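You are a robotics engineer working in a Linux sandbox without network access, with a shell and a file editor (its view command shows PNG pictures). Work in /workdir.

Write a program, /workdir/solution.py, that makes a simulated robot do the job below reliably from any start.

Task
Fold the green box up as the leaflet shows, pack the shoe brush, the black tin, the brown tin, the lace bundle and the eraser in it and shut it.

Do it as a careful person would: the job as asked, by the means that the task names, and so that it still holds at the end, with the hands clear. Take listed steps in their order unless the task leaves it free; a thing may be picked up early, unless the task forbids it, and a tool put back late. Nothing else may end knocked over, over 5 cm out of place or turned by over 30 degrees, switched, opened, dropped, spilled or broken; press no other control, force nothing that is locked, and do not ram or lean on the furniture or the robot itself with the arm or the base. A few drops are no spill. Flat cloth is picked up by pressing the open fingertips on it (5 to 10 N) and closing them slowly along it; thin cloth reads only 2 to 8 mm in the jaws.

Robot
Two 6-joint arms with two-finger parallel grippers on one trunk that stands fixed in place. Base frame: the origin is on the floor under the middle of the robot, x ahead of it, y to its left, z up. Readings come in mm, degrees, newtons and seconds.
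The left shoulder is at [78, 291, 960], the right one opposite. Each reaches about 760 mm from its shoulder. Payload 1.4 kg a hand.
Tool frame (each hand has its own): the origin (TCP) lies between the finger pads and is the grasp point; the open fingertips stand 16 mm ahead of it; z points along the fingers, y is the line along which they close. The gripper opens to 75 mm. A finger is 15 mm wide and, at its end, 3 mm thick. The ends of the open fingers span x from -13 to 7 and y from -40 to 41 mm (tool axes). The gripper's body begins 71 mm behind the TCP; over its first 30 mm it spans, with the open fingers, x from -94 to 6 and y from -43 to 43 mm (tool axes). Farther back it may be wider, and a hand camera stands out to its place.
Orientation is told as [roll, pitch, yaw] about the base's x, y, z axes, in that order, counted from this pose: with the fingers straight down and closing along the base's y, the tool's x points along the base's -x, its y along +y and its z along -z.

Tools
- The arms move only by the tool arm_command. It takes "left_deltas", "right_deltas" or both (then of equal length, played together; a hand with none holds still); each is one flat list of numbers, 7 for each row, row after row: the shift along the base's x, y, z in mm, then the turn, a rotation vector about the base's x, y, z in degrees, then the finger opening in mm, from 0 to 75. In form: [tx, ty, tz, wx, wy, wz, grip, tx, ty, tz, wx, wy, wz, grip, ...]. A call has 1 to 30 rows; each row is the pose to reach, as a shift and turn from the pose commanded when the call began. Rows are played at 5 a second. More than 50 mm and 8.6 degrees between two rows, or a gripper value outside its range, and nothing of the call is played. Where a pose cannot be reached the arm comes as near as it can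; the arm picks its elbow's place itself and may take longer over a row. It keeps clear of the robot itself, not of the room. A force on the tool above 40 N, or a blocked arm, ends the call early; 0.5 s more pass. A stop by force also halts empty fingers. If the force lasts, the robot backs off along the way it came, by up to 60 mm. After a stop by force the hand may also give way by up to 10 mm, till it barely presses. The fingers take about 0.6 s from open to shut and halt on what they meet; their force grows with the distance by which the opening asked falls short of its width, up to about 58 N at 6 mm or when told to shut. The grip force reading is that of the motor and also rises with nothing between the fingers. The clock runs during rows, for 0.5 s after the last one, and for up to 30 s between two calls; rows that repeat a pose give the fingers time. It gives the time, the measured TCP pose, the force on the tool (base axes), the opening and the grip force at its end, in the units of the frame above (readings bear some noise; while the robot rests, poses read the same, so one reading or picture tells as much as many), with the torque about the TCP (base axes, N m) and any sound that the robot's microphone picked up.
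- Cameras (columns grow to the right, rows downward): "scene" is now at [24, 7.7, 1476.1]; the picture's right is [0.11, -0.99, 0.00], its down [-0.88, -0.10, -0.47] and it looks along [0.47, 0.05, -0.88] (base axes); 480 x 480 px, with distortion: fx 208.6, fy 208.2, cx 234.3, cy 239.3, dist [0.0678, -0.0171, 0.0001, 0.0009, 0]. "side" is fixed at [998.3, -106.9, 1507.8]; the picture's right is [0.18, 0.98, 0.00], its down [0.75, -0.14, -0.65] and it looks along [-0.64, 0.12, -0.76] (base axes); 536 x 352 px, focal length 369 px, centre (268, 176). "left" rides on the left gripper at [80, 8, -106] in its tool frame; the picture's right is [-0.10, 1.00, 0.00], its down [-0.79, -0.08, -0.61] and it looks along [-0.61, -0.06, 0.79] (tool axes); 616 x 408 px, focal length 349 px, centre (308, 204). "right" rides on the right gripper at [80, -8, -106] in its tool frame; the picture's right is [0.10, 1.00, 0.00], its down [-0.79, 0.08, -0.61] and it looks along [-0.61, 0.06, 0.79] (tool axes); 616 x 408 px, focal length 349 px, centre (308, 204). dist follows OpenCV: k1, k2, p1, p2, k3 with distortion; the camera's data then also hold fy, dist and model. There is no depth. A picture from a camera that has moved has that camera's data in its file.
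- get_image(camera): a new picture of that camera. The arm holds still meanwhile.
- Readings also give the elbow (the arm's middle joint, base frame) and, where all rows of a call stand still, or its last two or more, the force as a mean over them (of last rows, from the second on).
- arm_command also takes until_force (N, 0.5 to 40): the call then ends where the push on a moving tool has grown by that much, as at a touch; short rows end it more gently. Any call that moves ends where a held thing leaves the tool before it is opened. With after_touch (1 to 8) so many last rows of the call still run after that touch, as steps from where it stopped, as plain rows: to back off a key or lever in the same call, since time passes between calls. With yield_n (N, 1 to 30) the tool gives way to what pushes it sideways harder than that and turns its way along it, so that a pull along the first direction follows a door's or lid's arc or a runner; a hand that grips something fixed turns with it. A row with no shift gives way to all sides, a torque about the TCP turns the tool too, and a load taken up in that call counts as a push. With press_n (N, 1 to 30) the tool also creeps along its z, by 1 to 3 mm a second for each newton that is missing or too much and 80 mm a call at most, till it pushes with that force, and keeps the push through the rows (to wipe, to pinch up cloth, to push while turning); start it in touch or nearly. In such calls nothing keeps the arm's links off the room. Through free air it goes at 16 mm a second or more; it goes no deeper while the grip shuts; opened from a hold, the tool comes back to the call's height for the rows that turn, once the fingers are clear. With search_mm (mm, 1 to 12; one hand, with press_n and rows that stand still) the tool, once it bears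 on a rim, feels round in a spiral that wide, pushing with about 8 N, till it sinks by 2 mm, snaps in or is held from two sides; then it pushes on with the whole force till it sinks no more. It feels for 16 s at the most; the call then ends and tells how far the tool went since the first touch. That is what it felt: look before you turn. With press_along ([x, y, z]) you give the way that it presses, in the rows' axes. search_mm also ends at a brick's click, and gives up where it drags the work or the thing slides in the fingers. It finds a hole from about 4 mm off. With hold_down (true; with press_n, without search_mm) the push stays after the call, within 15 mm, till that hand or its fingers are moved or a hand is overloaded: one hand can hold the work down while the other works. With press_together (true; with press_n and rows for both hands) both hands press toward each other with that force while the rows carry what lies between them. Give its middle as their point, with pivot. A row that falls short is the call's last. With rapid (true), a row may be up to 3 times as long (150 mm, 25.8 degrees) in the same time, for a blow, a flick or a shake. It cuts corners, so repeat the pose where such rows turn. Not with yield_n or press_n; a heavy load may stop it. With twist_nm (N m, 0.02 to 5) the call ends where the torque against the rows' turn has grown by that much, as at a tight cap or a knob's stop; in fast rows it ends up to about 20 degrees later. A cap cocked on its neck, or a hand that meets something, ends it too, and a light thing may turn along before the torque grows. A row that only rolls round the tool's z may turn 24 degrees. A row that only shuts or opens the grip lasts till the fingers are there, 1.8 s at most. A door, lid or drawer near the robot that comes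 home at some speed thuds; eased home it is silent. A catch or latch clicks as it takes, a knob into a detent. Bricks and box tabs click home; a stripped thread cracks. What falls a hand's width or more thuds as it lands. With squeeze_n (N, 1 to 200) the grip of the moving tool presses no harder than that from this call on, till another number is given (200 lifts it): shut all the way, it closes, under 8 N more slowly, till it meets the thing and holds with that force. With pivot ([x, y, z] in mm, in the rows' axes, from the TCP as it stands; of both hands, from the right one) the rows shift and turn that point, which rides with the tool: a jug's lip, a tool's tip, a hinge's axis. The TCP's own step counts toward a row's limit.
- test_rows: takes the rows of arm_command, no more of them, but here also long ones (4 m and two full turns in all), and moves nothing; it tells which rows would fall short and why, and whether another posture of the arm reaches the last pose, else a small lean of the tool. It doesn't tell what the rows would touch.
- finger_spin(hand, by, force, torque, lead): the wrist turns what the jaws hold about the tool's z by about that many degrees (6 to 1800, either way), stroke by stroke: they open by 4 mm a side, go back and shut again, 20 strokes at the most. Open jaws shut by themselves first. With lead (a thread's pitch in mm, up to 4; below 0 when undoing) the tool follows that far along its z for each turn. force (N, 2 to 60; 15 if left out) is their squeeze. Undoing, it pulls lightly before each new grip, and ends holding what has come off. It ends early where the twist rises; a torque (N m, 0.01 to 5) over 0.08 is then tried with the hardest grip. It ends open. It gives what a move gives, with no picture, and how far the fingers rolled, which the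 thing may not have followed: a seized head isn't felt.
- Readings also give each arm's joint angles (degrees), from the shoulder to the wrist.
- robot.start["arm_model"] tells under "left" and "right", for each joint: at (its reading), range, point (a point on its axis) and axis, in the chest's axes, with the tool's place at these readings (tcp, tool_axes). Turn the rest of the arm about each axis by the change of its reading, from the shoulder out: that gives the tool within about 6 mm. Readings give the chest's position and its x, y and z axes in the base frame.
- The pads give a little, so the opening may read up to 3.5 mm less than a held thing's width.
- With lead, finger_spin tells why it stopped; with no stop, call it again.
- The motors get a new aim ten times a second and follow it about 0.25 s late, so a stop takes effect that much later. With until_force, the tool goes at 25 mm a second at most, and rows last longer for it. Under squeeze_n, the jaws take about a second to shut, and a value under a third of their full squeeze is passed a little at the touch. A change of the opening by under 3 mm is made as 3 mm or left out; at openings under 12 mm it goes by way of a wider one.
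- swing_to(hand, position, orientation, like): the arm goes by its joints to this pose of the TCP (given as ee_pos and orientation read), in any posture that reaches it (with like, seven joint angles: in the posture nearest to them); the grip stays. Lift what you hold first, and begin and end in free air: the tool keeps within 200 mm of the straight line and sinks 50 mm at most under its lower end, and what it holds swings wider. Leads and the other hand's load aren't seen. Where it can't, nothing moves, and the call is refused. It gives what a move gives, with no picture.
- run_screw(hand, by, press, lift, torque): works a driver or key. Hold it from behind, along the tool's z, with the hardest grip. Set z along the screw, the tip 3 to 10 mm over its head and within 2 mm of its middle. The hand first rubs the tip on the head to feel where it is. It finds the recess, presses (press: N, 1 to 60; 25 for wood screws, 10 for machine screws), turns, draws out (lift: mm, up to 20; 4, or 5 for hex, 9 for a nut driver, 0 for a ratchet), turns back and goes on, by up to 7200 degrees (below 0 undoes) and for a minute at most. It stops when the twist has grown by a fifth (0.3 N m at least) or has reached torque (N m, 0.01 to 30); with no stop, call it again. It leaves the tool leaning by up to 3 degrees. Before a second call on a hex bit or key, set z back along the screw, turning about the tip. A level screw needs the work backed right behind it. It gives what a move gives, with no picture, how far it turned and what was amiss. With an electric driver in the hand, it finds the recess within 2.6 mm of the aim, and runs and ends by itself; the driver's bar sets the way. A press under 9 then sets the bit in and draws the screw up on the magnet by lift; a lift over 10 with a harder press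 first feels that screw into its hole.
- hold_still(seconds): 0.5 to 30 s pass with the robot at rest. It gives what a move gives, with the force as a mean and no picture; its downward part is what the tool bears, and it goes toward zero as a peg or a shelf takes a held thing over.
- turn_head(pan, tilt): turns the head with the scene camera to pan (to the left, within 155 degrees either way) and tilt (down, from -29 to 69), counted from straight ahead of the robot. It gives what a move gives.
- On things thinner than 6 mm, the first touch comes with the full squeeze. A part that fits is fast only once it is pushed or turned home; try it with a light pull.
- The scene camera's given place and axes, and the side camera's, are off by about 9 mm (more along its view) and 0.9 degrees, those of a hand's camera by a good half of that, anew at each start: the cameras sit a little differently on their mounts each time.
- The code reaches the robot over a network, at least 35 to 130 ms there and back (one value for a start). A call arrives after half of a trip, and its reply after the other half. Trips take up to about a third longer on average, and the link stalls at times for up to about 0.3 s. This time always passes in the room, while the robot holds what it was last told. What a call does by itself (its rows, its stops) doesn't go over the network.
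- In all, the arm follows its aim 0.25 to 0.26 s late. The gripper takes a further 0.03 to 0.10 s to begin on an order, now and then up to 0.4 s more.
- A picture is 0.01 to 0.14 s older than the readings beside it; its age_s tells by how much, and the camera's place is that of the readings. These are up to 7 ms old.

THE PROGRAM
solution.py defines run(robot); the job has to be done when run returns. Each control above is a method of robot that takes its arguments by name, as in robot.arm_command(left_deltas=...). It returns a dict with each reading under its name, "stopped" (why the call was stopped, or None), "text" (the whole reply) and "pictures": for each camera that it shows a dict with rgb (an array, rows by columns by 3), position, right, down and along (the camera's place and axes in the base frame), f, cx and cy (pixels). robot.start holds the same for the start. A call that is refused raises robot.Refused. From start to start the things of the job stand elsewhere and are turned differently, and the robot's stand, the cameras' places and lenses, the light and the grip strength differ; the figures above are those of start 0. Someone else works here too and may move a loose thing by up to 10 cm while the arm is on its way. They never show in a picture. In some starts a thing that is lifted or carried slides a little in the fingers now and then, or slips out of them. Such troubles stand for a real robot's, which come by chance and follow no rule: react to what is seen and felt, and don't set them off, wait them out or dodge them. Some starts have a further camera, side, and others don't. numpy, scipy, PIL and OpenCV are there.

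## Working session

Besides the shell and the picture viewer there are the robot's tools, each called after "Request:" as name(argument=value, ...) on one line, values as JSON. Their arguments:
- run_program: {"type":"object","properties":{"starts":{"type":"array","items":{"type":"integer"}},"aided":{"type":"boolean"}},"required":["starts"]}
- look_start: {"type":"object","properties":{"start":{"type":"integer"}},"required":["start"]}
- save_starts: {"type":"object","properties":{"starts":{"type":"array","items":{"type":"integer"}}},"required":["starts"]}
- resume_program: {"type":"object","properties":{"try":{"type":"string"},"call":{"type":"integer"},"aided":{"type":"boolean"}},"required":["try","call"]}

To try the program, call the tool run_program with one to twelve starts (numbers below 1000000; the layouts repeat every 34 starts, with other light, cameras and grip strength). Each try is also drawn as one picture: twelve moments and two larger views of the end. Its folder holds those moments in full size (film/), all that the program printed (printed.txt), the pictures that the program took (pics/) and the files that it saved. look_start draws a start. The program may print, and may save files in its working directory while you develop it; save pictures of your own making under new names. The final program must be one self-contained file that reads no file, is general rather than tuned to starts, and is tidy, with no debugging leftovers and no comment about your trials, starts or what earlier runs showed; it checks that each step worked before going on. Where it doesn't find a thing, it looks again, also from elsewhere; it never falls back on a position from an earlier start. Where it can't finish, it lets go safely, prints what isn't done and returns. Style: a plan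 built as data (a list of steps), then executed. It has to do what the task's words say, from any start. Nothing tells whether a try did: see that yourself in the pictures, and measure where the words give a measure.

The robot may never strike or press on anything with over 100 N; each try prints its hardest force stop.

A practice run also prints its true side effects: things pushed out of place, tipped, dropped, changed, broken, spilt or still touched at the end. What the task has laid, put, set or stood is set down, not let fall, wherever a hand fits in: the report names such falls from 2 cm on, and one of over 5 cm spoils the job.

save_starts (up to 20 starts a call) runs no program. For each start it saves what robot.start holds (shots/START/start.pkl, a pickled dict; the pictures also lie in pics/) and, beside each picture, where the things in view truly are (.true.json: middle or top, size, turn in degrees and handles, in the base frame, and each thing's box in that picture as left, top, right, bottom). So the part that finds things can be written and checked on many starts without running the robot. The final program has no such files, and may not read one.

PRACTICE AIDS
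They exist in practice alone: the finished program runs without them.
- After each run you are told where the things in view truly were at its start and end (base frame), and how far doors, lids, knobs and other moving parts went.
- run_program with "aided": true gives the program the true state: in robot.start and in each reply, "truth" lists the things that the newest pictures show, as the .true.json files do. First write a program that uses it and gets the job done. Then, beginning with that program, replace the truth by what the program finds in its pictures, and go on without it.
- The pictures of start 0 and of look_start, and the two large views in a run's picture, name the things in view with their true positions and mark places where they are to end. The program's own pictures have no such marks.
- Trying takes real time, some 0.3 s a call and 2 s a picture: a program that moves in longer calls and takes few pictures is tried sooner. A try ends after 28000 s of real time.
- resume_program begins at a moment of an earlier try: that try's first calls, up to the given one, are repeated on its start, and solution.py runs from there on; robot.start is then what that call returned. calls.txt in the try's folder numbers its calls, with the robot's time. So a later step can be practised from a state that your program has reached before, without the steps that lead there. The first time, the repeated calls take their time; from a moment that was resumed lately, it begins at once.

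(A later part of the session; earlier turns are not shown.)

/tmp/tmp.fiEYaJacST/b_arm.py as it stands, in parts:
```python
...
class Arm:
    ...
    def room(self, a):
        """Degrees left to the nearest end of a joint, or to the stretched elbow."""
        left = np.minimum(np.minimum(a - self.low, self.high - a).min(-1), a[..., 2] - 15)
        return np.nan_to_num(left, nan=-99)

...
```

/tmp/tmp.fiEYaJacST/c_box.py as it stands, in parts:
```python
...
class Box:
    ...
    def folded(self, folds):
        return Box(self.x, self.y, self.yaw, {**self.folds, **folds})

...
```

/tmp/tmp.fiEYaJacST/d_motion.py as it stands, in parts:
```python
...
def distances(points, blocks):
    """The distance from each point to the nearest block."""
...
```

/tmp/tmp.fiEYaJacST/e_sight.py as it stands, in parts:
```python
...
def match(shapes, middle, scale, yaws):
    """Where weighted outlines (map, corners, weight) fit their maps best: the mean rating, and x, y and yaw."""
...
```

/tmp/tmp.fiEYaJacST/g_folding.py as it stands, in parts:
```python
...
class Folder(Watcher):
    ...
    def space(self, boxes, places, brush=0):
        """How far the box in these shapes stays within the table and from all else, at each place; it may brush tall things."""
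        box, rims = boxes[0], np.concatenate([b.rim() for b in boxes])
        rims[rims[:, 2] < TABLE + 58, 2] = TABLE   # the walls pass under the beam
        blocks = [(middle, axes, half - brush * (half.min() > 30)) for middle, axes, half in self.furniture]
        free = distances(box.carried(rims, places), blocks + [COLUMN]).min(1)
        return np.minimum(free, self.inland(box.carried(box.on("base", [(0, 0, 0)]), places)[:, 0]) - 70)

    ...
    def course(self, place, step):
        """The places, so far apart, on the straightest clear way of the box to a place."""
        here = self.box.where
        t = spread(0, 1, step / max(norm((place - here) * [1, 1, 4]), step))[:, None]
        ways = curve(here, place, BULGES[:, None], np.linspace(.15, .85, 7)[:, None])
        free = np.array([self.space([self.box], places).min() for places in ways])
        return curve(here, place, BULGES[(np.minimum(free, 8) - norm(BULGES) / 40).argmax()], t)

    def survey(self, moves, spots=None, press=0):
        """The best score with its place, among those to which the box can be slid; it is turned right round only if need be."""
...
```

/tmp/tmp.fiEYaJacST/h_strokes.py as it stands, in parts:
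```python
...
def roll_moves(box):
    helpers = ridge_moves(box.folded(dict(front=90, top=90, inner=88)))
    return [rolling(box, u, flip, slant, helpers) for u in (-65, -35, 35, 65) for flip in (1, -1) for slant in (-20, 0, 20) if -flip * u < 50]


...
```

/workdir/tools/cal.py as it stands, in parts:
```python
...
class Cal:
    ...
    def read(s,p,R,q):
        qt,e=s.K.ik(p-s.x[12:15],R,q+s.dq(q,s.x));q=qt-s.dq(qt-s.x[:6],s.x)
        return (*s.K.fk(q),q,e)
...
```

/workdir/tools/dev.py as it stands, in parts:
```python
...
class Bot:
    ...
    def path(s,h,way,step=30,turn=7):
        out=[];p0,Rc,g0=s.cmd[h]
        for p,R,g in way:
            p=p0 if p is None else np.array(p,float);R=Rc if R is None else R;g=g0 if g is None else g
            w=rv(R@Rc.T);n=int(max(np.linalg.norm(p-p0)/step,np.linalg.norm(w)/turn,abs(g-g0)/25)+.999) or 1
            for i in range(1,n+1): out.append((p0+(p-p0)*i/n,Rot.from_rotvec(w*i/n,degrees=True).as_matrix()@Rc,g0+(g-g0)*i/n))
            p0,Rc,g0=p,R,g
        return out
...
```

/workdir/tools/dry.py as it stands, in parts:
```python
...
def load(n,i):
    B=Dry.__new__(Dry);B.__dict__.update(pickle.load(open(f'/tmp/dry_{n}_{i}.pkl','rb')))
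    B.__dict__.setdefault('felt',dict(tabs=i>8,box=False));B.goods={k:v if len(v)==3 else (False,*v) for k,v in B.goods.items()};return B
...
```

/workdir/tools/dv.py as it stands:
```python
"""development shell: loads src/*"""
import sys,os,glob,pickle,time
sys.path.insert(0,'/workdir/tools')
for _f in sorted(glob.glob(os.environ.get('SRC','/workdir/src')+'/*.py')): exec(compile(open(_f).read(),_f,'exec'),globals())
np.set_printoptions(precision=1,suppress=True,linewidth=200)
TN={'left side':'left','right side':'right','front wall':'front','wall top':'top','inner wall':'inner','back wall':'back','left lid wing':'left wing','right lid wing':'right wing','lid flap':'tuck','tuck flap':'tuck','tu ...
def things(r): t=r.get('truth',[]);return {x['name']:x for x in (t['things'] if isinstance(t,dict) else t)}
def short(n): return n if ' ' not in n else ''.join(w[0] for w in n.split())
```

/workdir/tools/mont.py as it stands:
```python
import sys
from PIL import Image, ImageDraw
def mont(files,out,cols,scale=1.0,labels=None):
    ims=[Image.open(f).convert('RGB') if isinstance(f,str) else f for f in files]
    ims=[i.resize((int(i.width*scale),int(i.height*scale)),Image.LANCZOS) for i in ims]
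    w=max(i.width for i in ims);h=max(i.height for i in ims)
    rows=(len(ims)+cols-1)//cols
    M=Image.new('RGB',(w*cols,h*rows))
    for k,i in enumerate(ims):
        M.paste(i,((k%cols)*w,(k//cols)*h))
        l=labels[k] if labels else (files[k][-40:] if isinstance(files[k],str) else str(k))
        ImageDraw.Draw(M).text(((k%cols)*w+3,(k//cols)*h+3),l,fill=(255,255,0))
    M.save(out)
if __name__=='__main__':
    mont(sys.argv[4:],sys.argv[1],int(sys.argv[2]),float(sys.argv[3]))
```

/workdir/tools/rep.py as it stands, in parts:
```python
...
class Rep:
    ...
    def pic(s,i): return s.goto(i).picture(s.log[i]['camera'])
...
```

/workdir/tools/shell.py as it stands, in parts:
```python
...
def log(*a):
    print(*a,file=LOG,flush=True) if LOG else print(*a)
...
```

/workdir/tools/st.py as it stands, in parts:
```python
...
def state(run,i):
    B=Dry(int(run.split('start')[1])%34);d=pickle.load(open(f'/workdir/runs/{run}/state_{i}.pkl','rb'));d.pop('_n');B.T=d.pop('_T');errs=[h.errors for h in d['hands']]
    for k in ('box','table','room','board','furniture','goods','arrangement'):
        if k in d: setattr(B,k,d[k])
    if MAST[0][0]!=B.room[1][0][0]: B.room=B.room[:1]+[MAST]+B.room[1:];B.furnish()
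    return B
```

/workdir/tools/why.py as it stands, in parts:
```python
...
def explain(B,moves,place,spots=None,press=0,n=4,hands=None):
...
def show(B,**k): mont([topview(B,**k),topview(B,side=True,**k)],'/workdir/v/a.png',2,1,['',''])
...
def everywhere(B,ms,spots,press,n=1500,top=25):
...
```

```bash
cd /workdir; grep -E "^[0-9]+ |shift|go |: " runs/083_start0/log.txt | cut -c1-140 | head -60; cat tools/dry.py tools/why.py tools/st.py tools/all.sh
```

```text
0 bend the right side off the table #91 t=194 real=261 cpu=15 rows=694
  go l30 [spanning, right, -70, -1, 0] None
1 raise the right side #110 t=234 real=331 cpu=16 rows=811
  go l29 [lifting, right, right, (154.4, -70), 1, 0, 0] (array([-40., -60.]), 191)
2 bend the left side off the table #135 t=287 real=413 cpu=20 rows=963
  go l17 [spanning, left, -70, 1, 0] None
3 raise the left side #155 t=328 real=483 cpu=22 rows=1074
  shift [ 35. -56.  38.]
  go l30 [carrying, right, -40, -30, -1] None
  go r23 [lifting, left, left, (-154.4, 0), -1, 0, 0] (array([40., 60.]), 423)
4 fold the right front ear in #194 t=419 real=662 cpu=42 rows=1307
  go l19 [sweeping, right front ear, 0, 0, 60, 146] (array([-20.,  50.]), 203)
5 fold the left front ear in #225 t=478 real=775 cpu=50 rows=1453
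  go r19 [sweeping, left front ear, 22, 0, 180, 146] (array([ 20., 118.]), 399)
  go r18 [sweeping, left front ear, 22, 0, 240, 146] (array([20., 50.]), 278)
  go l18 [sweeping, left front ear, 22, 180, 0, 146] (array([-20.,  50.]), 332)
  go l18 [sweeping, left front ear, 22, 180, 120, 146] (array([-20., 118.]), 345)
  go r18 [sweeping, left front ear, 22, 300, 60, 146] (array([20., 50.]), 114)
6 fold the right back ear in #349 t=735 real=1295 cpu=84 rows=2080
  go l17 [sweeping, right back ear, 22, 120, 0, 146] (array([ -65., -118.]), 342)
  go l16 [sweeping, right back ear, 22, 60, 180, 146] (array([ -65., -118.]), 487)
  go l18 [sweeping, right back ear, 22, 60, 0, 146] (array([ -20., -118.]), 486)
7 raise the front wall #424 t=890 real=1623 cpu=105 rows=2467
  go l19 [sweeping, right front ear, 0, 0, 0, 146] (array([-20.,  50.]), 202)
  go l19 [sweeping, left front ear, 0, 0, 180, 146] (array([-20.,  50.]), 202)
  shift [ 32. -76.  64.]
  go l30 [carrying, right, -40, -15, -1] None
   ! 483 ['stopped in row 15 (left hand): the force on the tool passed its limit at 42 N (the readings are from after the']
raise the front wall: a move was cut short: stopped in row 15 (left hand): the force on the tool passed its limit at 42 N (the readings are 
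  shift [-24. -50.  20.]
  go l30 [carrying, left, -40, 0, 1] None
  go l30 [lifting, front, inner, (85, -203.3), 1, 0, 0] (array([-20.,  40.]), 359)
  shift [-44. -74.  14.]
  go r30 [carrying, left, -40, 15, 1] None
  go l29 [lifting, front, inner, (-25, -203.3), 1, 0, 0] (array([-60.,  40.]), 347)
8 roll the front wall over its ears and lock it #583 t=1252 real=2311 cpu=191 rows=3339
roll the front wall over its ears and lock it: the hands find no room to work
roll the front wall over its ears and lock it: the hands find no room to work
roll the front wall over its ears and lock it: the hands find no room to work
roll the front wall over its ears and lock it: the hands find no room to work
roll the front wall over its ears and lock it: the hands find no room to work
roll the front wall over its ears and lock it: the hands find no room to work
roll the front wall over its ears and lock it: the hands find no room to work
roll the front wall over its ears and lock it: the hands find no room to work
stopped at 8: could not roll the front wall over its ears and lock it
"""dry run against an ideal robot: python3 tools/dry.py START..."""
from dv import *
from fake import Fake
_act=Hand.actual
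Hand.actual=lambda h: getattr(h,'target',None) if hasattr(h,'target') else _act(h)
class Dry(Job):
    def __init__(s,n):
        r=Fake(n);super().__init__(r);T=s.T=things(r.start);g=T['green box'];s.box=Box(*g['centre'][:2],g['yaw']);s.out=[]
        s.note_furniture(s.picture('scene'));s.find_board();s.stand_back()
    def find_goods(s,names):
        for n in names:
            t=s.T[n]
            if n not in s.goods: s.goods[n]=False,np.r_[t['centre'][:2],749.],t['yaw']+90*(n=='eraser')
    def spot(s,*a): return True
    def see(s,*a): return 1,dict.fromkeys(PANELS,1),[]
    def picture(s,n):
        r=super().picture(n)
        return r
    def grasp(s,h,g,**o): super().grasp(h,g,**o);h.opening=60 if g==50 else g or s.width
    def pinch(s,h,m,t): s.width=t-1;super().pinch(h,m,t)
    def start_side(s,n): s.width=60;super().start_side(n)
    def fetch(s,n,slot): r=super().fetch(n,slot);s.width=r[1];s.out.append(f'{r[0].name[0]}{s.transfer(n,slot,s.box,s.lying())[0]:.0f}/{np.degrees(np.arccos(-r[2][1][2,2])):.0f}');return r
    def work(s,h,w,*a,**k):
        super().work(h,w,*a,**k)
        if k.get('rest')==4: h.opening=8.5
    def choose(s,*a): s.last=r=super().choose(*a);return r
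    def begin(s,h,m,*a):
        s.out.append(f'{h.name[0] if h else "-"}{s.last[0]:.0f}');return super().begin(h,m,*a)
    def shift(s,p): s.out.append('>%d,%d,%d'%tuple(p-s.box.where));super().shift(p)
def go(n,B=None,steps=None,save=None):
    B=B or Dry(n);t00=time.process_time()
    for i,st in enumerate(PLAN):
        if steps and i not in steps: continue
        if save: pickle.dump({k:v for k,v in B.__dict__.items() if k not in('last',)},open(f'/tmp/dry_{n}_{i}.pkl','wb'))
        B.out=[];t=time.process_time()
        try:
            for k in range(3):
                if not done(B,st,0):
                    try: st.action(B,st.thing)
                    except Trouble as e:
                        if k==2: raise
                        B.out.append(f'!{str(e)[-22:]}');B.back_off()
                    B.clicks=i>7;B.felt=dict(tabs=i>7,box=i>19);B.look(st.goal,st.loose)
        except Exception as e:
            print(f'{i}:',*B.out,'FAIL',repr(e) if not isinstance(e,Trouble) else e,B.box.where.round(),end=' ');break
        print(f'{i}:',*B.out,f'({time.process_time()-t:.0f})' if time.process_time()-t>25 else '',end='| ',flush=True)
    print('cpu',round(time.process_time()-t00),'rows',B.robot.rows//2,'MB',__import__('resource').getrusage(0).ru_maxrss//1024);return B
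def load(n,i):
    B=Dry.__new__(Dry);B.__dict__.update(pickle.load(open(f'/tmp/dry_{n}_{i}.pkl','rb')))
    B.__dict__.setdefault('felt',dict(tabs=i>8,box=False));B.goods={k:v if len(v)==3 else (False,*v) for k,v in B.goods.items()};return B
if __name__=='__main__':
    for n in sys.argv[1:]: print(n,end=') ');go(int(n),save=True)
from dry import *
from mont import mont
from PIL import Image
def explain(B,moves,place,spots=None,press=0,n=4,hands=None):
    pl=np.array([place],float);rows=[]
    for m in moves:
        for h in hands or B.hands:
            p,R,g,w=m.elsewhere(pl);a=h.solve(p,R)[0];w=w[0]
            if h.room(a).min()<-130 or np.isnan(a).any(): continue
            aim=h.aim(a,h.torques(a,w));bl=h.balls(a,g);ba=h.aimed_balls(aim,g)
            c=dict(room=3*h.room(a).min(),raim=3*h.room(aim).min(),slack=3*h.slack(a,aim).min()+8,baim=gaps(ba,[BEAM]).min()+3,give=(65-5*abs(aim-h.aim(a))[...,3]).min(),table=(bl[...,2]-RADII)[...,HAND:].min()-TABLE-10,beam=gaps(bl,[BEAM]).min()-5,furn=gaps(bl,B.furniture[1:]).min()-5,tuck=tucked(bl).min()-15,fit=m.fit)
            rows.append((min(c.values())-m.cost,h,m,c,bl,ba,p[0],w,a))
    for sc,h,m,c,bl,ba,p,w,a in sorted(rows,key=lambda r:-r[0])[:n]:
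        J=np.minimum(a-h.low,h.high-a).min(0).argmin()+1
        print(h.name[0],[x if not isinstance(x,tuple) else [float(y) for y in x] for x in m.arguments if not isinstance(x,list) and np.ndim(x)<2],round(sc),' '.join(f'{k}={v:.0f}' for k,v in c.items() if v<30),f'J{J}','ball',np.argmin(gaps(bl,B.furniture).min(0)),end=' ')
        if spots is not None and sc>-10:
            k=sum(m.kept<m.held);f=w[:k,:3]*[1,1,0];bx=[Box(*place,b.folds) for b in m.keys[4]][:k]
            room,balls,spot,turn=B.holds(B.other(h),spots,-press*Z-.7*f[norm(f).argmax()],bx[::-2])
            if not len(room): print('no holds');continue
            tw=75-100*abs(np.cross((p[:k]-bx[0].place(spot)[:,None])/1000,f)[...,2]+w[:k,5]).max(1)
            d=[between(balls[:,j],t[:k])-10 for j,t in enumerate((bl,ba,ba))];al=np.min([room,tw,*d],0);i=al.argmax()
            print('holds',len(room),spot[i][:2],'room',round(room[i]),'twist',round(tw[i]),'apart',[round(x[i]) for x in d],end='')
        print()
def topview(B,boxes=(),k=2.,balls=(),side=False):
    im=np.full((int(800/k),int(1200/k),3),255,np.uint8)
    P=(lambda p:np.c_[(650-p[:,1])/k,(1400-p[:,2])/k].astype(np.int32)) if side else (lambda p:np.c_[(650-p[:,1])/k,(780-p[:,0])/k].astype(np.int32))
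    for m,A,h in B.furniture+[COLUMN]:
        c=m+(np.array(list(itertools.product((-1,1),repeat=3)))*h)@A.T;cv2.polylines(im,[cv2.convexHull(P(c))],True,(150,150,150))
    c,ax=B.table;cv2.polylines(im,[P(c+np.c_[TABLE_OUTLINE,np.zeros(6)]@ax.T)],False,(0,0,255))
    for b,col in zip([B.box]+list(boxes),[(0,160,0),(255,0,0),(0,0,0),(200,0,200)]*5):
        for name,p in PANELS.items(): cv2.polylines(im,[P(b.on(name,p[3]))],True,col)
    for bs,col in zip([h.balls(h.target,h.grip) for h in B.hands]+list(balls),[(255,120,0),(0,150,255),(255,0,255),(120,120,0)]*5):
        for b,r in zip(P(bs),RADII): cv2.circle(im,tuple(b.tolist()),int(r/k),col)
    return Image.fromarray(im)
def show(B,**k): mont([topview(B,**k),topview(B,side=True,**k)],'/workdir/v/a.png',2,1,['',''])
def fail(n,i):
    import traceback
    B=load(n,i);st=PLAN[i];B.out=[]
    try:
        for k in range(3):
            if not done(B,st,0): st.action(B,st.thing);B.look(st.goal,st.loose)
    except Trouble as e:
        tb=e.__traceback__;fr=[]
        while tb: fr.append(tb.tb_frame);tb=tb.tb_next
        print(B.out,e,'<'.join(f'{f.f_code.co_name}:{f.f_lineno}' for f in fr[:0:-1]));return B,[f.f_locals for f in fr[::-1]]
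    print(B.out);return B,None
def everywhere(B,ms,spots,press,n=1500,top=25):
    rng=np.random.default_rng(1);P=rng.uniform([100,-300,-180],[620,480,180],(n*12,3));P=P[B.space([B.box],P)>7][:n];out=[]
    sp=3*B.space(ms[0].boxes[::6],P)
    for h in B.hands:
        S=np.minimum(np.max([B.rate(h,m,P)[0] for m in ms],0),sp)
        for i in np.argsort(-S)[:top]:
            if S[i]>3: r=B.choose(ms,P[i],spots,press,[h]);out.append((round(min(r[0],S[i])),round(S[i]),h.name[0],P[i].round().tolist(),r[2] and re.sub(r"np.\w+\((.*?)\)|'",r'\1',r[2].name)[:80]))
    print(len(P),'places')
    for o in sorted(out,key=lambda o:-o[0])[:7]: print(*o)
"""a saved state of a simulator run as a dry job"""
from why import *
def state(run,i):
    B=Dry(int(run.split('start')[1])%34);d=pickle.load(open(f'/workdir/runs/{run}/state_{i}.pkl','rb'));d.pop('_n');B.T=d.pop('_T');errs=[h.errors for h in d['hands']]
    for k in ('box','table','room','board','furniture','goods','arrangement'):
        if k in d: setattr(B,k,d[k])
    if MAST[0][0]!=B.room[1][0][0]: B.room=B.room[:1]+[MAST]+B.room[1:];B.furnish()
    return B
#!/bin/bash
# all.sh layouts...: dry runs on a snapshot of src, results in /tmp/dry/N.txt
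mkdir -p /tmp/dry; cd /workdir; export SRC=$(mktemp -d); cp src/* $SRC
echo "$@" | tr ' ' '\n' | xargs -P${P:-2} -I{} sh -c './py tools/dry.py {} > /tmp/dry/{}.txt 2>&1'
for n in "$@"; do cat /tmp/dry/$n.txt; done
```

```bash
cd /workdir; awk '/^4 fold/{f=1} /^8 roll/{f=0} f' runs/083_start0/log.txt | sed -E 's/\(array.*//; s/ e \[[^]]*\]//' | cut -c1-130 | head -70; cat > tools/t.py <<'E'
import sys;sys.path.insert(0,'/workdir/tools')
from st import *
B=state('083_start0',8);print(B.box.where.round(),{k:round(v) for k,v in B.box.folds.items()})
ms=roll_moves(B.box);print('space',B.space([B.box],B.box.where[None]))
explain(B,ms,B.box.where,FRONT_SPOTS,15)
t=time.time();print(B.survey(ms,FRONT_SPOTS,15),time.time()-t)
everywhere(B,ms,FRONT_SPOTS,15)
show(B)
E
./py tools/t.py
```

```text
4 fold the right front ear in #194 t=419 real=662 cpu=42 rows=1307
  go l19 [sweeping, right front ear, 0, 0, 60, 146] 
  #214 see 0.94 p63 ~12.8 [362. 182.  80.] rfe=94-4 
  #220 see 0.94 p66 ~6.1 [362. 182.  80.] rfe=94-9 
  #225 see 0.94 p69 ~1.4 [362. 182.  80.] rfe=94-3 
5 fold the left front ear in #225 t=478 real=775 cpu=50 rows=1453
  go r19 [sweeping, left front ear, 22, 0, 180, 146] 
  #245 see 0.94 p75 ~1.1 [365. 193.  84.] lfe=1-1 rfe=55+36 
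  #250 see 0.95 p78 ~0.7 [365. 193.  84.] lfe=1-1 rfe=55+36 
  go r18 [sweeping, left front ear, 22, 0, 240, 146] 
  #255 see 0.84 p81 [365. 193.  84.] rfe=55+36 
  #270 see 0.93 p84 ~7.3 [369. 195.  86.] lfe=2-2 rfe=55+36 
  #277 see 0.94 p87 ~0.9 [369. 195.  86.] lfe=2-0 
  go l18 [sweeping, left front ear, 22, 180, 0, 146] 
  #282 see 0.84 p90 [369. 195.  86.] rfe=55+36 
  #297 see 0.94 p93 ~1.8 [367. 200.  87.] lfe=2-0 rfe=55+36 
  #302 see 0.92 p96 ~0.8 [367. 200.  87.] lfe=2-2 rfe=55+36 
  go l18 [sweeping, left front ear, 22, 180, 120, 146] 
  #323 see 0.91 p102 ~1.5 [358. 211.  90.] lfe=7-1 rfe=55+36 
  #329 see 0.93 p105 ~1.0 [358. 211.  90.] lfe=7-1 rfe=55+36 
  go r18 [sweeping, left front ear, 22, 300, 60, 146] 
  #335 see 0.92 p108 [358. 211.  90.] rfe=55+36 
  #349 see 0.87 p111 ~0.8 [352. 211.  89.] lfe=94+0 rfe=55+36 
6 fold the right back ear in #349 t=735 real=1295 cpu=84 rows=2080
  go l17 [sweeping, right back ear, 22, 120, 0, 146] 
  #355 see 0.75 p114 [352. 211.  89.] rfe=55+36 
  #369 see 0.83 p117 ~0.9 [354. 214.  90.] lfe=55+39 rfe=55+36 rbe=55-1 
  #375 see 0.87 p120 ~0.6 [354. 214.  90.] lfe=55+39 rfe=55+36 rbe=55-1 
  go l16 [sweeping, right back ear, 22, 60, 180, 146] 
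  #381 see 0.78 p123 [354. 214.  90.] lfe=43+51 rfe=55+36 
  #395 see 0.81 p126 ~9.8 [352. 207.  88.] lfe=44+50 rfe=54+36 rbe=72-1 
  #400 see 0.82 p129 ~6.1 [352. 207.  88.] lfe=44+50 rbe=72-0 
  #404 see 0.81 p132 ~0.8 [352. 207.  88.] lfe=44+50 rfe=54+36 rbe=72-0 
  go l18 [sweeping, right back ear, 22, 60, 0, 146] 
  #410 see 0.57 p135 [352. 205.  88.] lfe=44+50 rfe=54+36 
  #424 see 0.86 p138 ~0.9 [345. 198.  86.] lfe=44+50 rfe=54+36 rbe=84+0 
7 raise the front wall #424 t=890 real=1623 cpu=105 rows=2467
  #430 see 0.93 p141 ~1.6 ~1.7 [345. 198.  86.] lfe=44-2 rfe=54-1 
  #436 see 0.95 p144 ~1.2 ~1.2 [345. 198.  86.] lfe=44-2 
  go l19 [sweeping, right front ear, 0, 0, 0, 146] 
  #454 see 0.91 p150 ~0.9 [345. 199.  86.] rfe=86-0 
  go l19 [sweeping, left front ear, 0, 0, 180, 146] 
  #476 see 0.92 p156 ~1.3 [345. 199.  86.] lfe=85-0 
  shift [ 32. -76.  64.]
  go l30 [carrying, right, -40, -15, -1] None
   ! 483 ['stopped in row 15 (left hand): the force on the tool passed its limit at 42 N (the readings are from after the']
raise the front wall: a move was cut short: stopped in row 15 (left hand): the force on the tool passed its limit at 42 N (the rea
  #489 see 0.54 p162 ~1.7 [415. 187. 128.] front=0+27 TILT 7
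  #494 see 0.51 p165 ~1.2 [415. 187. 128.] front=2+26 TILT 7
  shift [-24. -50.  20.]
  go l30 [carrying, left, -40, 0, 1] None
  #500 see 0.68 p168 [415. 187. 128.] front=2+26 TILT 7
  #511 see 0.72 p171 [396. 139. 146.] front=-0+28 
  go l30 [lifting, front, inner, (85, -203.3), 1, 0, 0] 
  #518 see 0.60 p174 [396. 139. 146.] front=-0+28 
  #534 see 0.91 p177 ~1.2 [396. 139. 146.] front=-0-1 
  #541 see 0.92 p180 ~0.9 [396. 139. 146.] front=-0-1 
  shift [-44. -74.  14.]
  go r30 [carrying, left, -40, 15, 1] None
  go l29 [lifting, front, inner, (-25, -203.3), 1, 0, 0] 
  #583 see 0.91 p192 ~0.5 [355.  70. 159.] front=47+1 
[347.  73. 520.] {'base': 0, 'front': 48, 'top': 13, 'inner': 13, 'back': 0, 'lid': 0, 'tuck': -1, 'left': 84, 'left front ear': 83, 'left back ear': -12, 'left wing': 2, 'right': 88, 'right front ear': 85, 'right back ear': 83, 'right wing': 2}
space [31.5]
l [-35, 1, 0] 55  J4 ball 38 holds 868 [-20.  40.] room 29 twist 70 apart [50, 51, 45]
l [35, 1, 0] 52  J4 ball 38 holds 868 [20. 40.] room 29 twist 70 apart [33, 94, 89]
l [-35, 1, -20] 51  J4 ball 38 holds 923 [-20.  40.] room 29 twist 72 apart [36, 39, 34]
l [65, 1, 0] 51  J4 ball 24 holds 868 [20. 40.] room 29 twist 59 apart [40, 103, 91]
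(np.float64(0.0), array([347.1,  73.1, 519.6])) 8.481432437896729
780 places
20 30 r [304.0, 151.0, 40.0] [rolling, -65, -1, 20]
19 30 r [372.0, 74.0, 15.0] [rolling, -65, -1, 20]
19 30 r [389.0, 126.0, 24.0] [rolling, -65, -1, 20]
18 30 r [307.0, 91.0, 45.0] [rolling, -65, -1, 20]
17 30 r [280.0, 157.0, 47.0] [rolling, -65, -1, 20]
15 30 r [300.0, 162.0, 31.0] [rolling, -35, -1, 20]
15 30 r [295.0, 177.0, 33.0] [rolling, -35, -1, 20]
```

```bash
cd /workdir; grep -E "^#48[0-4]" runs/083_start0/detail.txt; cat > tools/t.py <<'E'
import sys;sys.path.insert(0,'/workdir/tools')
from rep import *
R=Rep('083_start0')
ims=[Image.fromarray(np.uint8(R.pic(i).rgb)) if 0 else Image.open(R.files[i]).convert('RGB') for i in (158,159,160,161)]
print([(R.log[i]['camera'],R.log[i]['call']) for i in (158,159,160,161)])
mont(ims,'/workdir/v/a.png',2,1,['']*4)
was,tr,text,hs=pickle.load(open('runs/083_start0/stop_483.pkl','rb'));print(text[:900])
print(np.array([r[0] for r in tr['left']]).round()[::3], hs[0].low.round(),hs[0].high.round())
E
./py tools/t.py
```

```text
#481 l lag [-1.5 -0.4  1.2] F [0. 0. 0.] dev [-0.3  0.3 -0.  -0.3  0.  -0.4] g30.5/0 |
#482 l lag [-1.6 -0.4  1.3] F [0. 0. 0.] dev [-0.3  0.3 -0.  -0.3  0.1 -0.5] g2.0/58 |
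#483 l lag [0. 0. 0.] F [0. 0. 0.] dev [0. 0. 0. 0. 0. 0.] g2.4/57 |
#484 l lag [  9.  -19.8   9.9] F [0. 0. 0.] dev [ 2.8  4.9 -5.4  3.3 -5.2  6.5] g75.0/0 |
[('scene', 480), ('left', 487), ('right', 488), ('scene', 489)]
time_s: 1014.7
left_ee_pos: [393.9, 287.7, 830.2]
left_orientation: [12.7, -36.6, 29.0]
left_force: [0.7, -1.0, -0.6]
left_ft_torque: [0.03, -0.02, 0.02]
left_grip_width: 2.4
left_grip_force: 57.3
left_joint angles: [13.9, 14.6, 0.0, 128.3, 17.6, 123.8, 41.1]
left_elbow: [143.9, 279.0, 1215.0]
right_ee_pos: [323.5, -42.0, 969.6]
right_orientation: [0.1, -28.4, 87.2]
right_force: [1.3, 0.2, 0.1]
right_ft_torque: [0.0, 0.01, -0.03]
right_grip_width: 74.9
right_grip_force: 0.0
right_joint angles: [39.7, 9.5, 0.0, 97.5, 53.1, 69.4, -43.9]
right_elbow: [108.9, -259.1, 1219.9]
left joints allow a turn about the tool's z of: [170.0, -70.0]
right joints allow a turn about the tool's z of: [170.0, -70.0]
chest position: [-0.1, 0.1, 960.1]
chest axes: [[1.0, 0.0, -0.0001], [0.0, 1.0, 0.0], [0.0001, 0.0, 1.0]]
head pan, tilt: [6.2, 61.9]
stops so far: 1, the hardest at 42 N
stopped in row 15 (left 
[[ -1. -64. 107.  31.   0.   4.]
 [ -3. -67. 112.  30.   5. -15.]
 [ -7. -70. 117.  32.  10. -37.]
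 [-14. -71. 119.  37.  14. -61.]
 [-18. -71. 118.  40.  15. -75.]
 [-20. -71. 118.  41.  15. -79.]] [-173. -178.  -12.  -74.  -88. -118.] [148.  28. 161. 102.  88. 118.]
```

View /workdir/v/a.png

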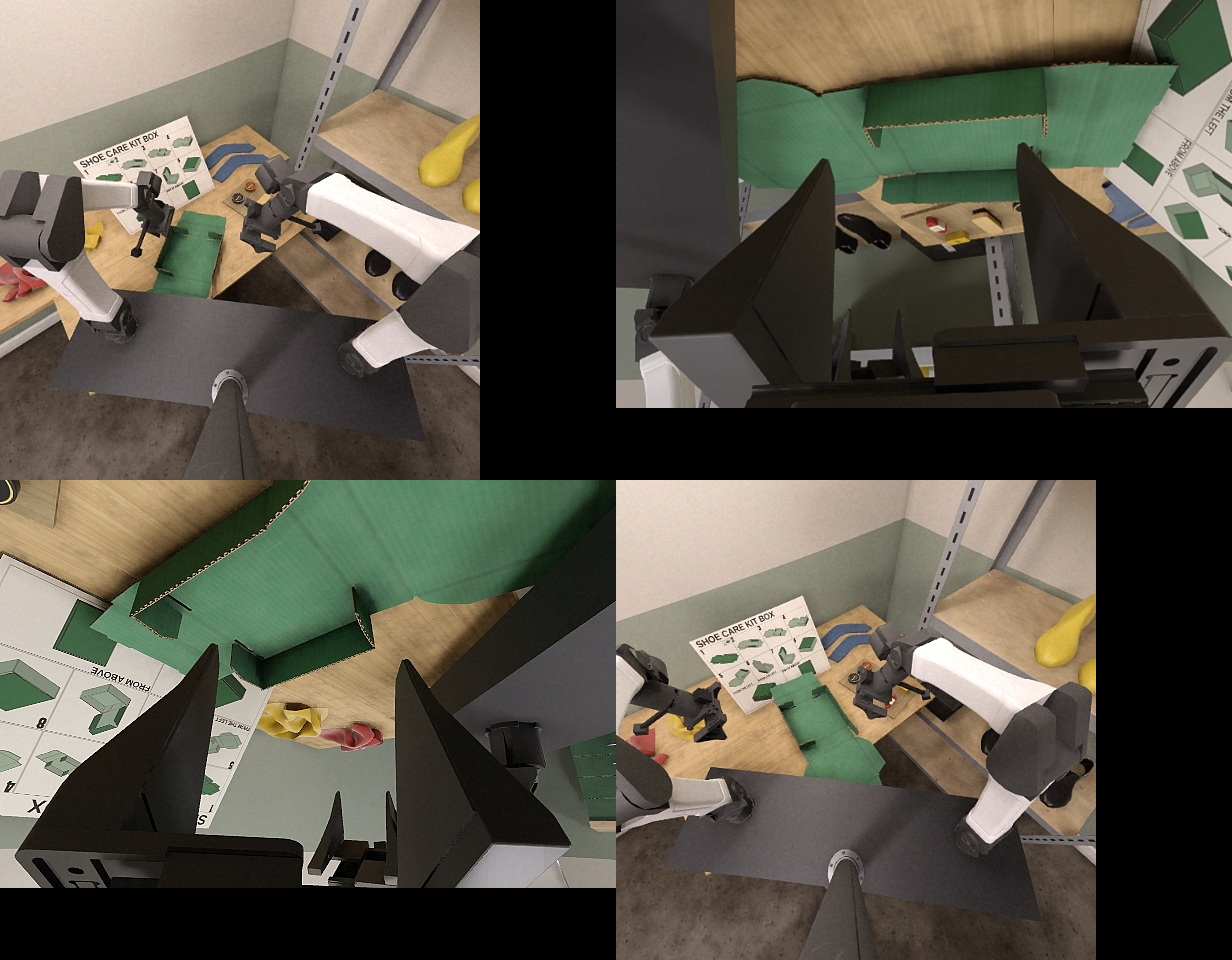

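```bash
cd /workdir; cat > tools/t.py <<'E'
import sys;sys.path.insert(0,'/workdir/tools')
from st import *
B=state('083_start0',7);B.box=B.box.folded({'left front ear':85,'right front ear':86});print(B.box.where.round())
c=B.course(B.box.where+[32,-76,64],25)
for w in c:
    b=Box(*w,B.box.folds);r=b.rim();d=distances(r,[COLUMN]);print(w.round(),B.space([B.box],w[None]).round(),'col',d.min().round(),r[d.argmin()].round(),'leaf',distances(r,[B.room[2]]).min().round())
show(B,boxes=[Box(*w,B.box.folds) for w in c[2::3]])
E
./py tools/t.py; grep -n "COLUMN" src/*.py | cut -c1-120; grep -E "^ *48[0-5]" runs/083_start0/calls.txt | cut -c1-300
```

```text
[337. 203. 446.]
[337. 203. 446.] [0.] col 0.0 [ 65.  80. 741.] leaf 18.0
[340. 196. 452.] [0.] col 0.0 [ 82.  47. 741.] leaf 13.0
[343. 189. 457.] [0.] col 0.0 [ 41.  51. 740.] leaf 11.0
[346. 182. 463.] [0.] col 0.0 [ 50.  52. 740.] leaf 10.0
[349. 175. 469.] [0.] col 0.0 [ 55.  53. 740.] leaf 12.0
[351. 168. 475.] [0.] col 0.0 [ 55.  52. 740.] leaf 16.0
[354. 161. 481.] [0.] col 0.0 [ 32.  82. 740.] leaf 23.0
[357. 154. 487.] [0.] col 0.0 [ 72.  64. 740.] leaf 31.0
[360. 147. 492.] [0.] col 0.0 [ 60.   5. 740.] leaf 40.0
[363. 141. 498.] [0.] col 0.0 [ 79. -32. 740.] leaf 37.0
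[366. 134. 504.] [0.] col 0.0 [ 79. -21. 740.] leaf 34.0
[369. 127. 510.] [14.] col 14.0 [ 99. -56. 740.] leaf 32.0
src/d_motion.py:5:COLUMN = (np.array([0, 0, 700.]), np.eye(3), np.array([85, 85, 100.]))
src/g_folding.py:92:                     5 * distances(p + fingers(grip)[::3] @ R.T, raised[:-1] or [COLUMN]).min()]
src/g_folding.py:205:        free = distances(box.carried(rims, places), blocks + [COLUMN]).min(1)
src/i_packing.py:64:        near = [block for block in blocks if distances(place, [block]) < 120] + [COLUMN]
480 1007.1 s get_image
481 1009.3 s arm_command
482 1011.1 s arm_command
483 1014.7 s arm_command
484 1020.6 s arm_command
485 1021.6 s arm_command
```

View /workdir/v/a.png

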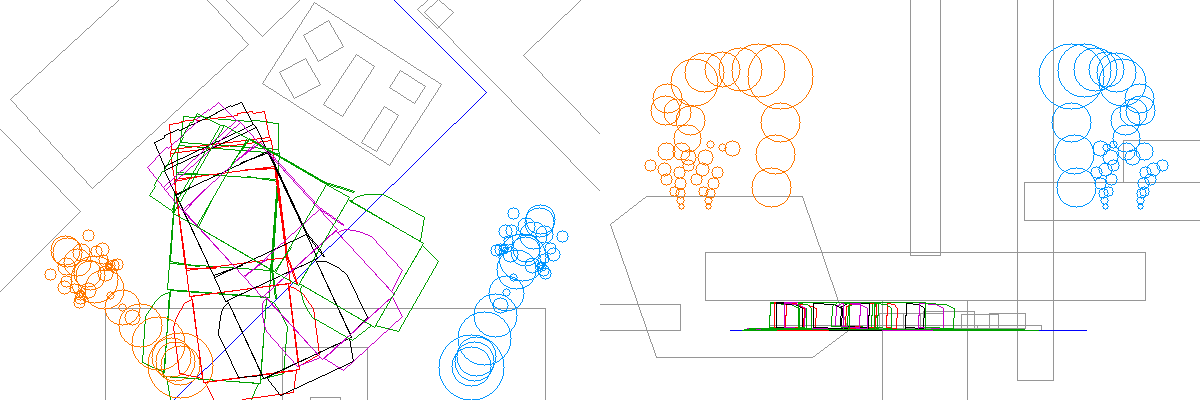

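```bash
cd /workdir; cat > tools/t.py <<'E'
import glob,re,collections
S=collections.defaultdict(list)
for run in sorted(glob.glob('runs/08[123]_*')):
    L=open(run+'/log.txt').read().split('\n');step=None;gos=[]
    def flush():
        if step is not None and gos: S[step].append((run[7]+'_'+run.split('start')[1],list(gos)))
    for l in L:
        m=re.match(r'(\d+) .* #\d+ t=',l)
        if m: flush();step=int(m[1]);gos=[]
        m=re.match(r'  go (\w\d+) \[(\w+), (.*?)\]',l)
        if m and (m[2]!='carrying' or step==10): gos.append(m[2][:2]+(':'+m[3].split(', ',1)[1].replace(' ','') if m[2]=='sweeping' else ':'+m[3].split(', ')[-2] if m[2]=='pinching' and step<10 else ''))
        if re.match(r'[a-z]',l) and ': ' in l: gos.append('!'+l.split(': ')[1][:14])
    flush()
for s in range(15):
    print(s,len(S[s]),'runs;',*[f'{r} {g}' for r,g in S[s] if len(g)>1+(s==10) or any('sw:' in x for x in g)],sep='\n    ')
E
./py tools/t.py | sed "s/'//g" | cut -c1-200
```

```text
0
    31
    runs;
1
    31
    runs;
    2_29 [li, !a move was cut, li]
    3_29 [li, !a move was cut, li]
2
    31
    runs;
    1_4 [sp, sp]
    1_7 [sp, !a move was cut, sp]
    2_14 [sp, sp]
    3_33 [sp, sp]
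    3_7 [sp, sp]
3
    31
    runs;
    1_17 [li, !a move was cut, li]
    2_12 [li, !a move was cut, li]
4
    31
    runs;
    1_1 [pi:95, pi:146, !a move was cut, pi:120]
    1_17 [pi:95, pi:146]
    1_24 [pi:95, pi:120, pi:146]
    1_5 [pi:95, !a move was cut, pi:95, pi:146]
    1_7 [pi:95, pi:146]
    2_0 [sw:0,0,60,146, sw:22,240,60,146, sw:22,240,120,146, pi:146]
    2_10 [sw:22,240,60,146, pi:95, sw:0,0,0,146]
    2_12 [sw:22,0,180,146, sw:22,240,60,146, sw:22,240,120,146, sw:0,0,180,146, pi:146]
    2_17 [sw:22,0,180,146, sw:22,0,120,146, sw:22,240,60,146, sw:22,0,240,146, pi:146]
    2_2 [sw:0,0,60,146, pi:95, sw:22,0,180,146]
    2_20 [pi:95, sw:0,0,0,146]
    2_24 [sw:0,0,60,146, pi:95, sw:22,180,60,146]
    2_29 [sw:22,240,60,146, sw:0,0,60,146, sw:22,60,60,146, sw:22,60,180,146]
    2_7 [sw:22,300,60,146, sw:0,0,60,146, sw:22,240,60,146, sw:22,0,180,146, pi:95, sw:22,0,120,146]
    2_8 [sw:0,0,60,146, sw:22,180,60,146, sw:22,60,180,146]
    3_0 [sw:0,0,60,146]
    3_14 [sw:22,0,120,146, pi:146]
    3_24 [sw:0,0,60,146, sw:22,240,120,146, sw:22,180,60,146]
    3_26 [sw:22,240,60,146, pi:95, sw:0,0,60,146]
    3_29 [sw:22,240,60,146, sw:0,0,60,146, sw:22,60,60,146]
    3_30 [sw:0,0,60,146, sw:0,0,0,146, sw:22,240,60,146, sw:22,240,120,146, sw:22,0,60,146, sw:22,180,60,146]
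    3_33 [pi:95, !a move was cut, sw:0,0,60,146, sw:22,240,120,146, sw:22,180,60,146, sw:0,0,180,146]
    3_6 [sw:22,240,60,146, pi:95, !a move was cut, sw:0,0,60,146, sw:22,0,60,146, sw:22,0,180,146, pi:95, sw:0,0,0,146, pi:146]
    3_8 [sw:0,0,60,146, sw:22,240,120,146, sw:22,180,60,146]
5
    31
    runs;
    1_24 [pi:95, pi:120, !a move was cut, pi:146]
    2_14 [pi:120, pi:146]
    2_24 [pi:95, sw:22,0,60,146]
    2_29 [sw:22,0,60,146]
    2_7 [sw:22,120,240,146, pi:146]
    2_8 [sw:22,0,120,146]
    3_0 [sw:22,0,180,146, sw:22,0,240,146, sw:22,180,0,146, sw:22,180,120,146, sw:22,300,60,146]
    3_14 [pi:120, pi:146]
    3_29 [pi:95, pi:146, !a move was cut, sw:22,0,240,146]
    3_6 [sw:0,0,0,146, pi:120, sw:22,180,180,146]
    3_8 [sw:22,0,120,146]
6
    31
    runs;
    1_17 [pi:120, pi:146]
    1_24 [pi:146, !the fingers di]
    1_7 [pi:146, !the fingers di]
    2_10 [sw:22,60,180,146, sw:22,120,0,146]
    2_12 [pi:120, sw:0,0,60,146]
    2_20 [sw:22,60,180,146]
    2_5 [sw:22,240,60,146]
    3_0 [sw:22,120,0,146, sw:22,60,180,146, sw:22,60,0,146]
    3_20 [sw:22,240,60,146]
    3_26 [sw:22,60,180,146, pi:146]
    3_30 [sw:22,180,60,146]
    3_5 [sw:22,240,60,146]
    3_6 [sw:22,240,60,146]
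    3_7 [sw:22,60,180,146]
    3_8 [sw:0,0,240,146]
7
    31
    runs;
    1_17 [li, !the finger sli, li, !the finger sli, li, !the finger sli, li, !the finger sli, li, !the finger sli, li]
    2_29 [li, li]
    2_8 [li, !the finger sli, li]
    3_0 [sw:0,0,0,146, sw:0,0,180,146, !a move was cut, li, li]
    3_24 [li, !the finger sli, li, !the finger sli, li, !a move was cut, li]
    3_26 [li, !the finger sli, li, li, li, li, li]
    3_29 [pi:146, li]
8
    31
    runs;
    1_12 [ro, !a move was cut, ro, !the fingers di, ro, !the hands find]
    1_24 [ro, !the fingers di, ro, !the fingers di, ro, !the fingers di, ro, !the fingers di, ro, !the fingers di, ro, !the fingers di, !could not roll]
    1_5 [ro, !a move was cut, ro]
    1_7 [ro, !a move was cut, ro]
    2_8 [ro, !a move was cut, ro, !a move was cut, ro, !the flap does , ro]
    3_0 [!the hands find, !the hands find, !the hands find, !the hands find, !the hands find, !the hands find, !the hands find, !the hands find, !could not roll]
9
    29
    runs;
    1_5 [!the hands find, !the hands find, !the hands find, !the hands find, !the hands find, !the hands find, !could not fold]
    1_7 [pi:95, pi:120, pi:146]
    2_20 [pi:120, pi:146]
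    2_24 [sw:22,180,60,146]
    2_29 [sw:0,0,0,146, sw:22,180,0,146]
    2_5 [sw:22,120,180,146]
    2_7 [sw:22,60,180,146, pi:120, pi:146, pi:146]
    2_8 [sw:22,180,240,146]
    3_24 [pi:120, sw:22,240,120,146]
    3_26 [pi:120, pi:146]
    3_29 [sw:22,120,0,146, sw:0,0,180,146]
    3_33 [sw:22,0,180,146, sw:0,0,180,146]
    3_5 [sw:22,120,180,146]
    3_6 [sw:22,0,180,146]
    3_7 [pi:120, pi:146]
    3_8 [sw:22,120,180,146]
10
    28
    runs;
    1_12 [!the hands find, ca, ca]
    1_7 [!the hands find, ca, ca, ca, ca]
    2_5 [ca, ca, ca, ca]
    3_20 [ca, ca, ca, ca, ca, ca]
    3_7 [ca, ca, !the hands find, !the hands find, !the hands find, !the hands find]
11
    28
    runs;
    2_0 [sw, !a move was cut, sw]
    2_14 [sw, !a move was cut, sw]
12
    28
    runs;
    1_1 [pi, pi]
    1_17 [pi, pi]
    1_4 [pi, pi]
    1_7 [pi, pi]
    2_0 [pi, pi]
    2_10 [pi, pi]
    2_12 [pi, pi]
    2_14 [pi, pi]
    2_17 [pi, pi]
    2_2 [pi, pi]
    2_20 [pi, pi]
    2_24 [pi, pi]
    2_29 [pi, pi]
    2_5 [!the box has be, !the hands find, !the hands find, !the hands find, !the hands find, !the hands find, !the hands find, !the hands find, !could not fold]
    2_7 [pi, pi]
    2_8 [pi, pi]
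    3_14 [pi, pi]
    3_20 [pi, pi]
    3_24 [pi, pi]
    3_26 [pi, pi]
    3_29 [pi, pi]
    3_30 [pi, pi]
    3_33 [pi, pi]
    3_5 [!the box is cau, !the box is cau, !the box is cau, !the box is cau, !the hands find, !the box is cau, !the hands find, !the hands find, !could not fold]
    3_6 [pi, pi]
    3_7 [pi, pi]
    3_8 [pi, pi, !a move was cut, pi]
13
    25
    runs;
    1_1 [pi, !a move was cut, pi, !a move was cut, pi]
    1_12 [pi, pi]
    1_17 [pi, pi, !a move was cut, pi, !a move was cut, pi]
    1_4 [pi, pi, pi, !the fingers di]
    1_7 [pi, pi]
    2_0 [pi, pi]
    2_10 [pi, pi]
    2_12 [pi, pi]
    2_2 [pi, pi]
    2_20 [pi, pi]
    2_24 [pi, pi]
    2_7 [pi, pi]
    2_8 [pi, pi, !a move was cut]
    3_14 [pi, pi]
    3_20 [pi, pi]
    3_24 [pi, pi]
    3_26 [pi, pi]
    3_29 [pi, pi]
    3_33 [pi, pi]
    3_6 [pi, !a move was cut, pi, !a move was cut, pi, !a move was cut]
    3_7 [pi, pi]
    3_8 [pi, pi]
14
    25
    runs;
```

```bash
cd /workdir; cat > tools/t.py <<'E'
import glob,re,collections
ab={4:'rfe',5:'lfe',6:'rbe',9:'lbe'};out=collections.defaultdict(list)
for run in sorted(glob.glob('runs/08[23]_*')):
    L=open(run+'/log.txt').read().split('\n');step=None;cur=None;now=None
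    def flush():
        if cur: out[step,cur[0]].append(f"{cur[1]}>{now}{cur[2]}")
    for l in L:
        m=re.match(r'(\d+) .* #\d+ t=',l)
        if m: flush();cur=None;step=int(m[1]);now='i'
        if step not in ab: continue
        m=re.search(ab[step]+r'=(-?\d+)',l)
        if m: now=m[1]
        m=re.search(r'\[ *(-?\d+)\. +(-?\d+)\. +(-?\d+)\.\] e',l)
        if m: yaw=int(m[3])
        m=re.match(r'  go (\w)\d+ \[(sweeping|pinching), [a-z ]+, (.*?)\]',l)
        if m: flush();cur=(m[3].replace(' ','')[:-4] if m[2][0]=='s' else 'pinch'+m[3].split(', ')[-2],now,f'({m[1]})')
    flush()
for k in sorted(out): print(k,*out[k])
E
./py tools/t.py
```

```text
(4, '0,0,0') 56>87(l) 55>86(l) 5>6(l) 55>64(l)
(4, '0,0,180') 17>53(l) 73>80(l)
(4, '0,0,60') i>5(l) i>5(l) i>3(l) 4>4(l) 2>8(l) i>6(l) i>94(l) i>5(l) 55>88(l) 6>15(l) i>5(l) -26>3(l) 4>4(l) i>6(l)
(4, '22,0,120') -0>4(r) 54>88(r) i>1(r)
(4, '22,0,180') i>0(l) i>-0(l) 56>90(l) 8>8(l) 4>4(l)
(4, '22,0,240') 4>4(r)
(4, '22,0,60') 7>8(l) 4>4(l)
(4, '22,180,60') 55>86(l) 6>55(l) 5>84(l) 8>87(l) 13>73(l) 6>85(l)
(4, '22,240,120') 5>6(l) 5>17(l) 5>5(l) 6>7(l) 3>13(l) 6>6(l)
(4, '22,240,60') 5>5(l) i>3(l) 0>5(l) 4>4(l) i>4(l) 8>8(l) i>3(l) i>6(l) 6>6(l) i>4(l)
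(4, '22,300,60') i>2(l)
(4, '22,60,180') 76>87(l) 55>89(l)
(4, '22,60,60') 4>76(l) 15>88(l)
(4, 'pinch146') 6>86(r) 53>87(l) i>86(r) 4>86(r) i>86(r) 1>86(r) i>86(r) i>87(r) 64>86(l) i>92(r)
(4, 'pinch95') 3>56(l) 5>56(l) i>55(l) 3>55(l) 8>54(r) 3>55(l) i>-26(l) 4>4(l) 4>55(l)
(5, '0,0,0') i>50(l)
(5, '22,0,120') i>84(r) i>85(r)
(5, '22,0,180') i>1(r)
(5, '22,0,240') 1>2(r) 54>94(r)
(5, '22,0,60') 55>85(r) i>82(r)
(5, '22,120,240') i>2(r)
(5, '22,180,0') 2>2(l)
(5, '22,180,120') 2>7(l)
(5, '22,180,180') 70>86(l)
(5, '22,300,60') 7>94(r)
(5, 'pinch120') i>70(r) i>70(r) 50>70(l)
(5, 'pinch146') i>86(r) i>86(r) i>87(r) 70>87(r) i>87(r) i>86(r) i>87(r) i>86(r) 2>86(r) 70>86(r) i>86(r) i>87(r) i>87(r) 54>54(r) i>86(r) i>87(r) i>87(r) i>86(r)
(5, 'pinch95') i>55(r) i>54(r)
(6, '0,0,240') i>88(l)
(6, '0,0,60') 70>88(l)
(6, '22,120,0') 77>85(l) i>55(l)
(6, '22,180,60') i>87(l)
(6, '22,240,60') i>87(l) i>87(l) i>88(l) i>86(l)
(6, '22,60,0') 72>84(l)
(6, '22,60,180') i>77(l) i>81(l) 55>72(l) i>65(l) i>80(l)
(6, 'pinch120') i>70(l)
(6, 'pinch146') i>86(l) i>87(l) i>86(l) i>85(l) i>86(l) i>86(l) i>85(l) i>86(l) i>87(l) i>86(l) 65>86(l) i>86(l) i>86(l)
(9, '0,0,0') i>2(l)
(9, '0,0,180') 2>87(l) 15>89(l)
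(9, '22,0,180') i>15(r) i>85(r)
(9, '22,120,0') i>2(l)
(9, '22,120,180') i>91(l) i>92(l) i>90(l)
(9, '22,180,0') 2>90(l)
(9, '22,180,240') -13>92(l)
(9, '22,180,60') i>83(l)
(9, '22,240,120') 71>88(l)
(9, '22,60,180') i>52(r)
(9, 'pinch120') -15>71(r) 52>70(r) i>71(l) i>71(r) -14>72(r)
(9, 'pinch146') i>88(r) i>87(r) -13>87(r) i>87(l) -13>87(r) i>81(l) 71>87(r) 70>76(l) 76>87(r) i>87(l) -16>88(r) 71>87(l) i>87(r) 72>87(r)
```

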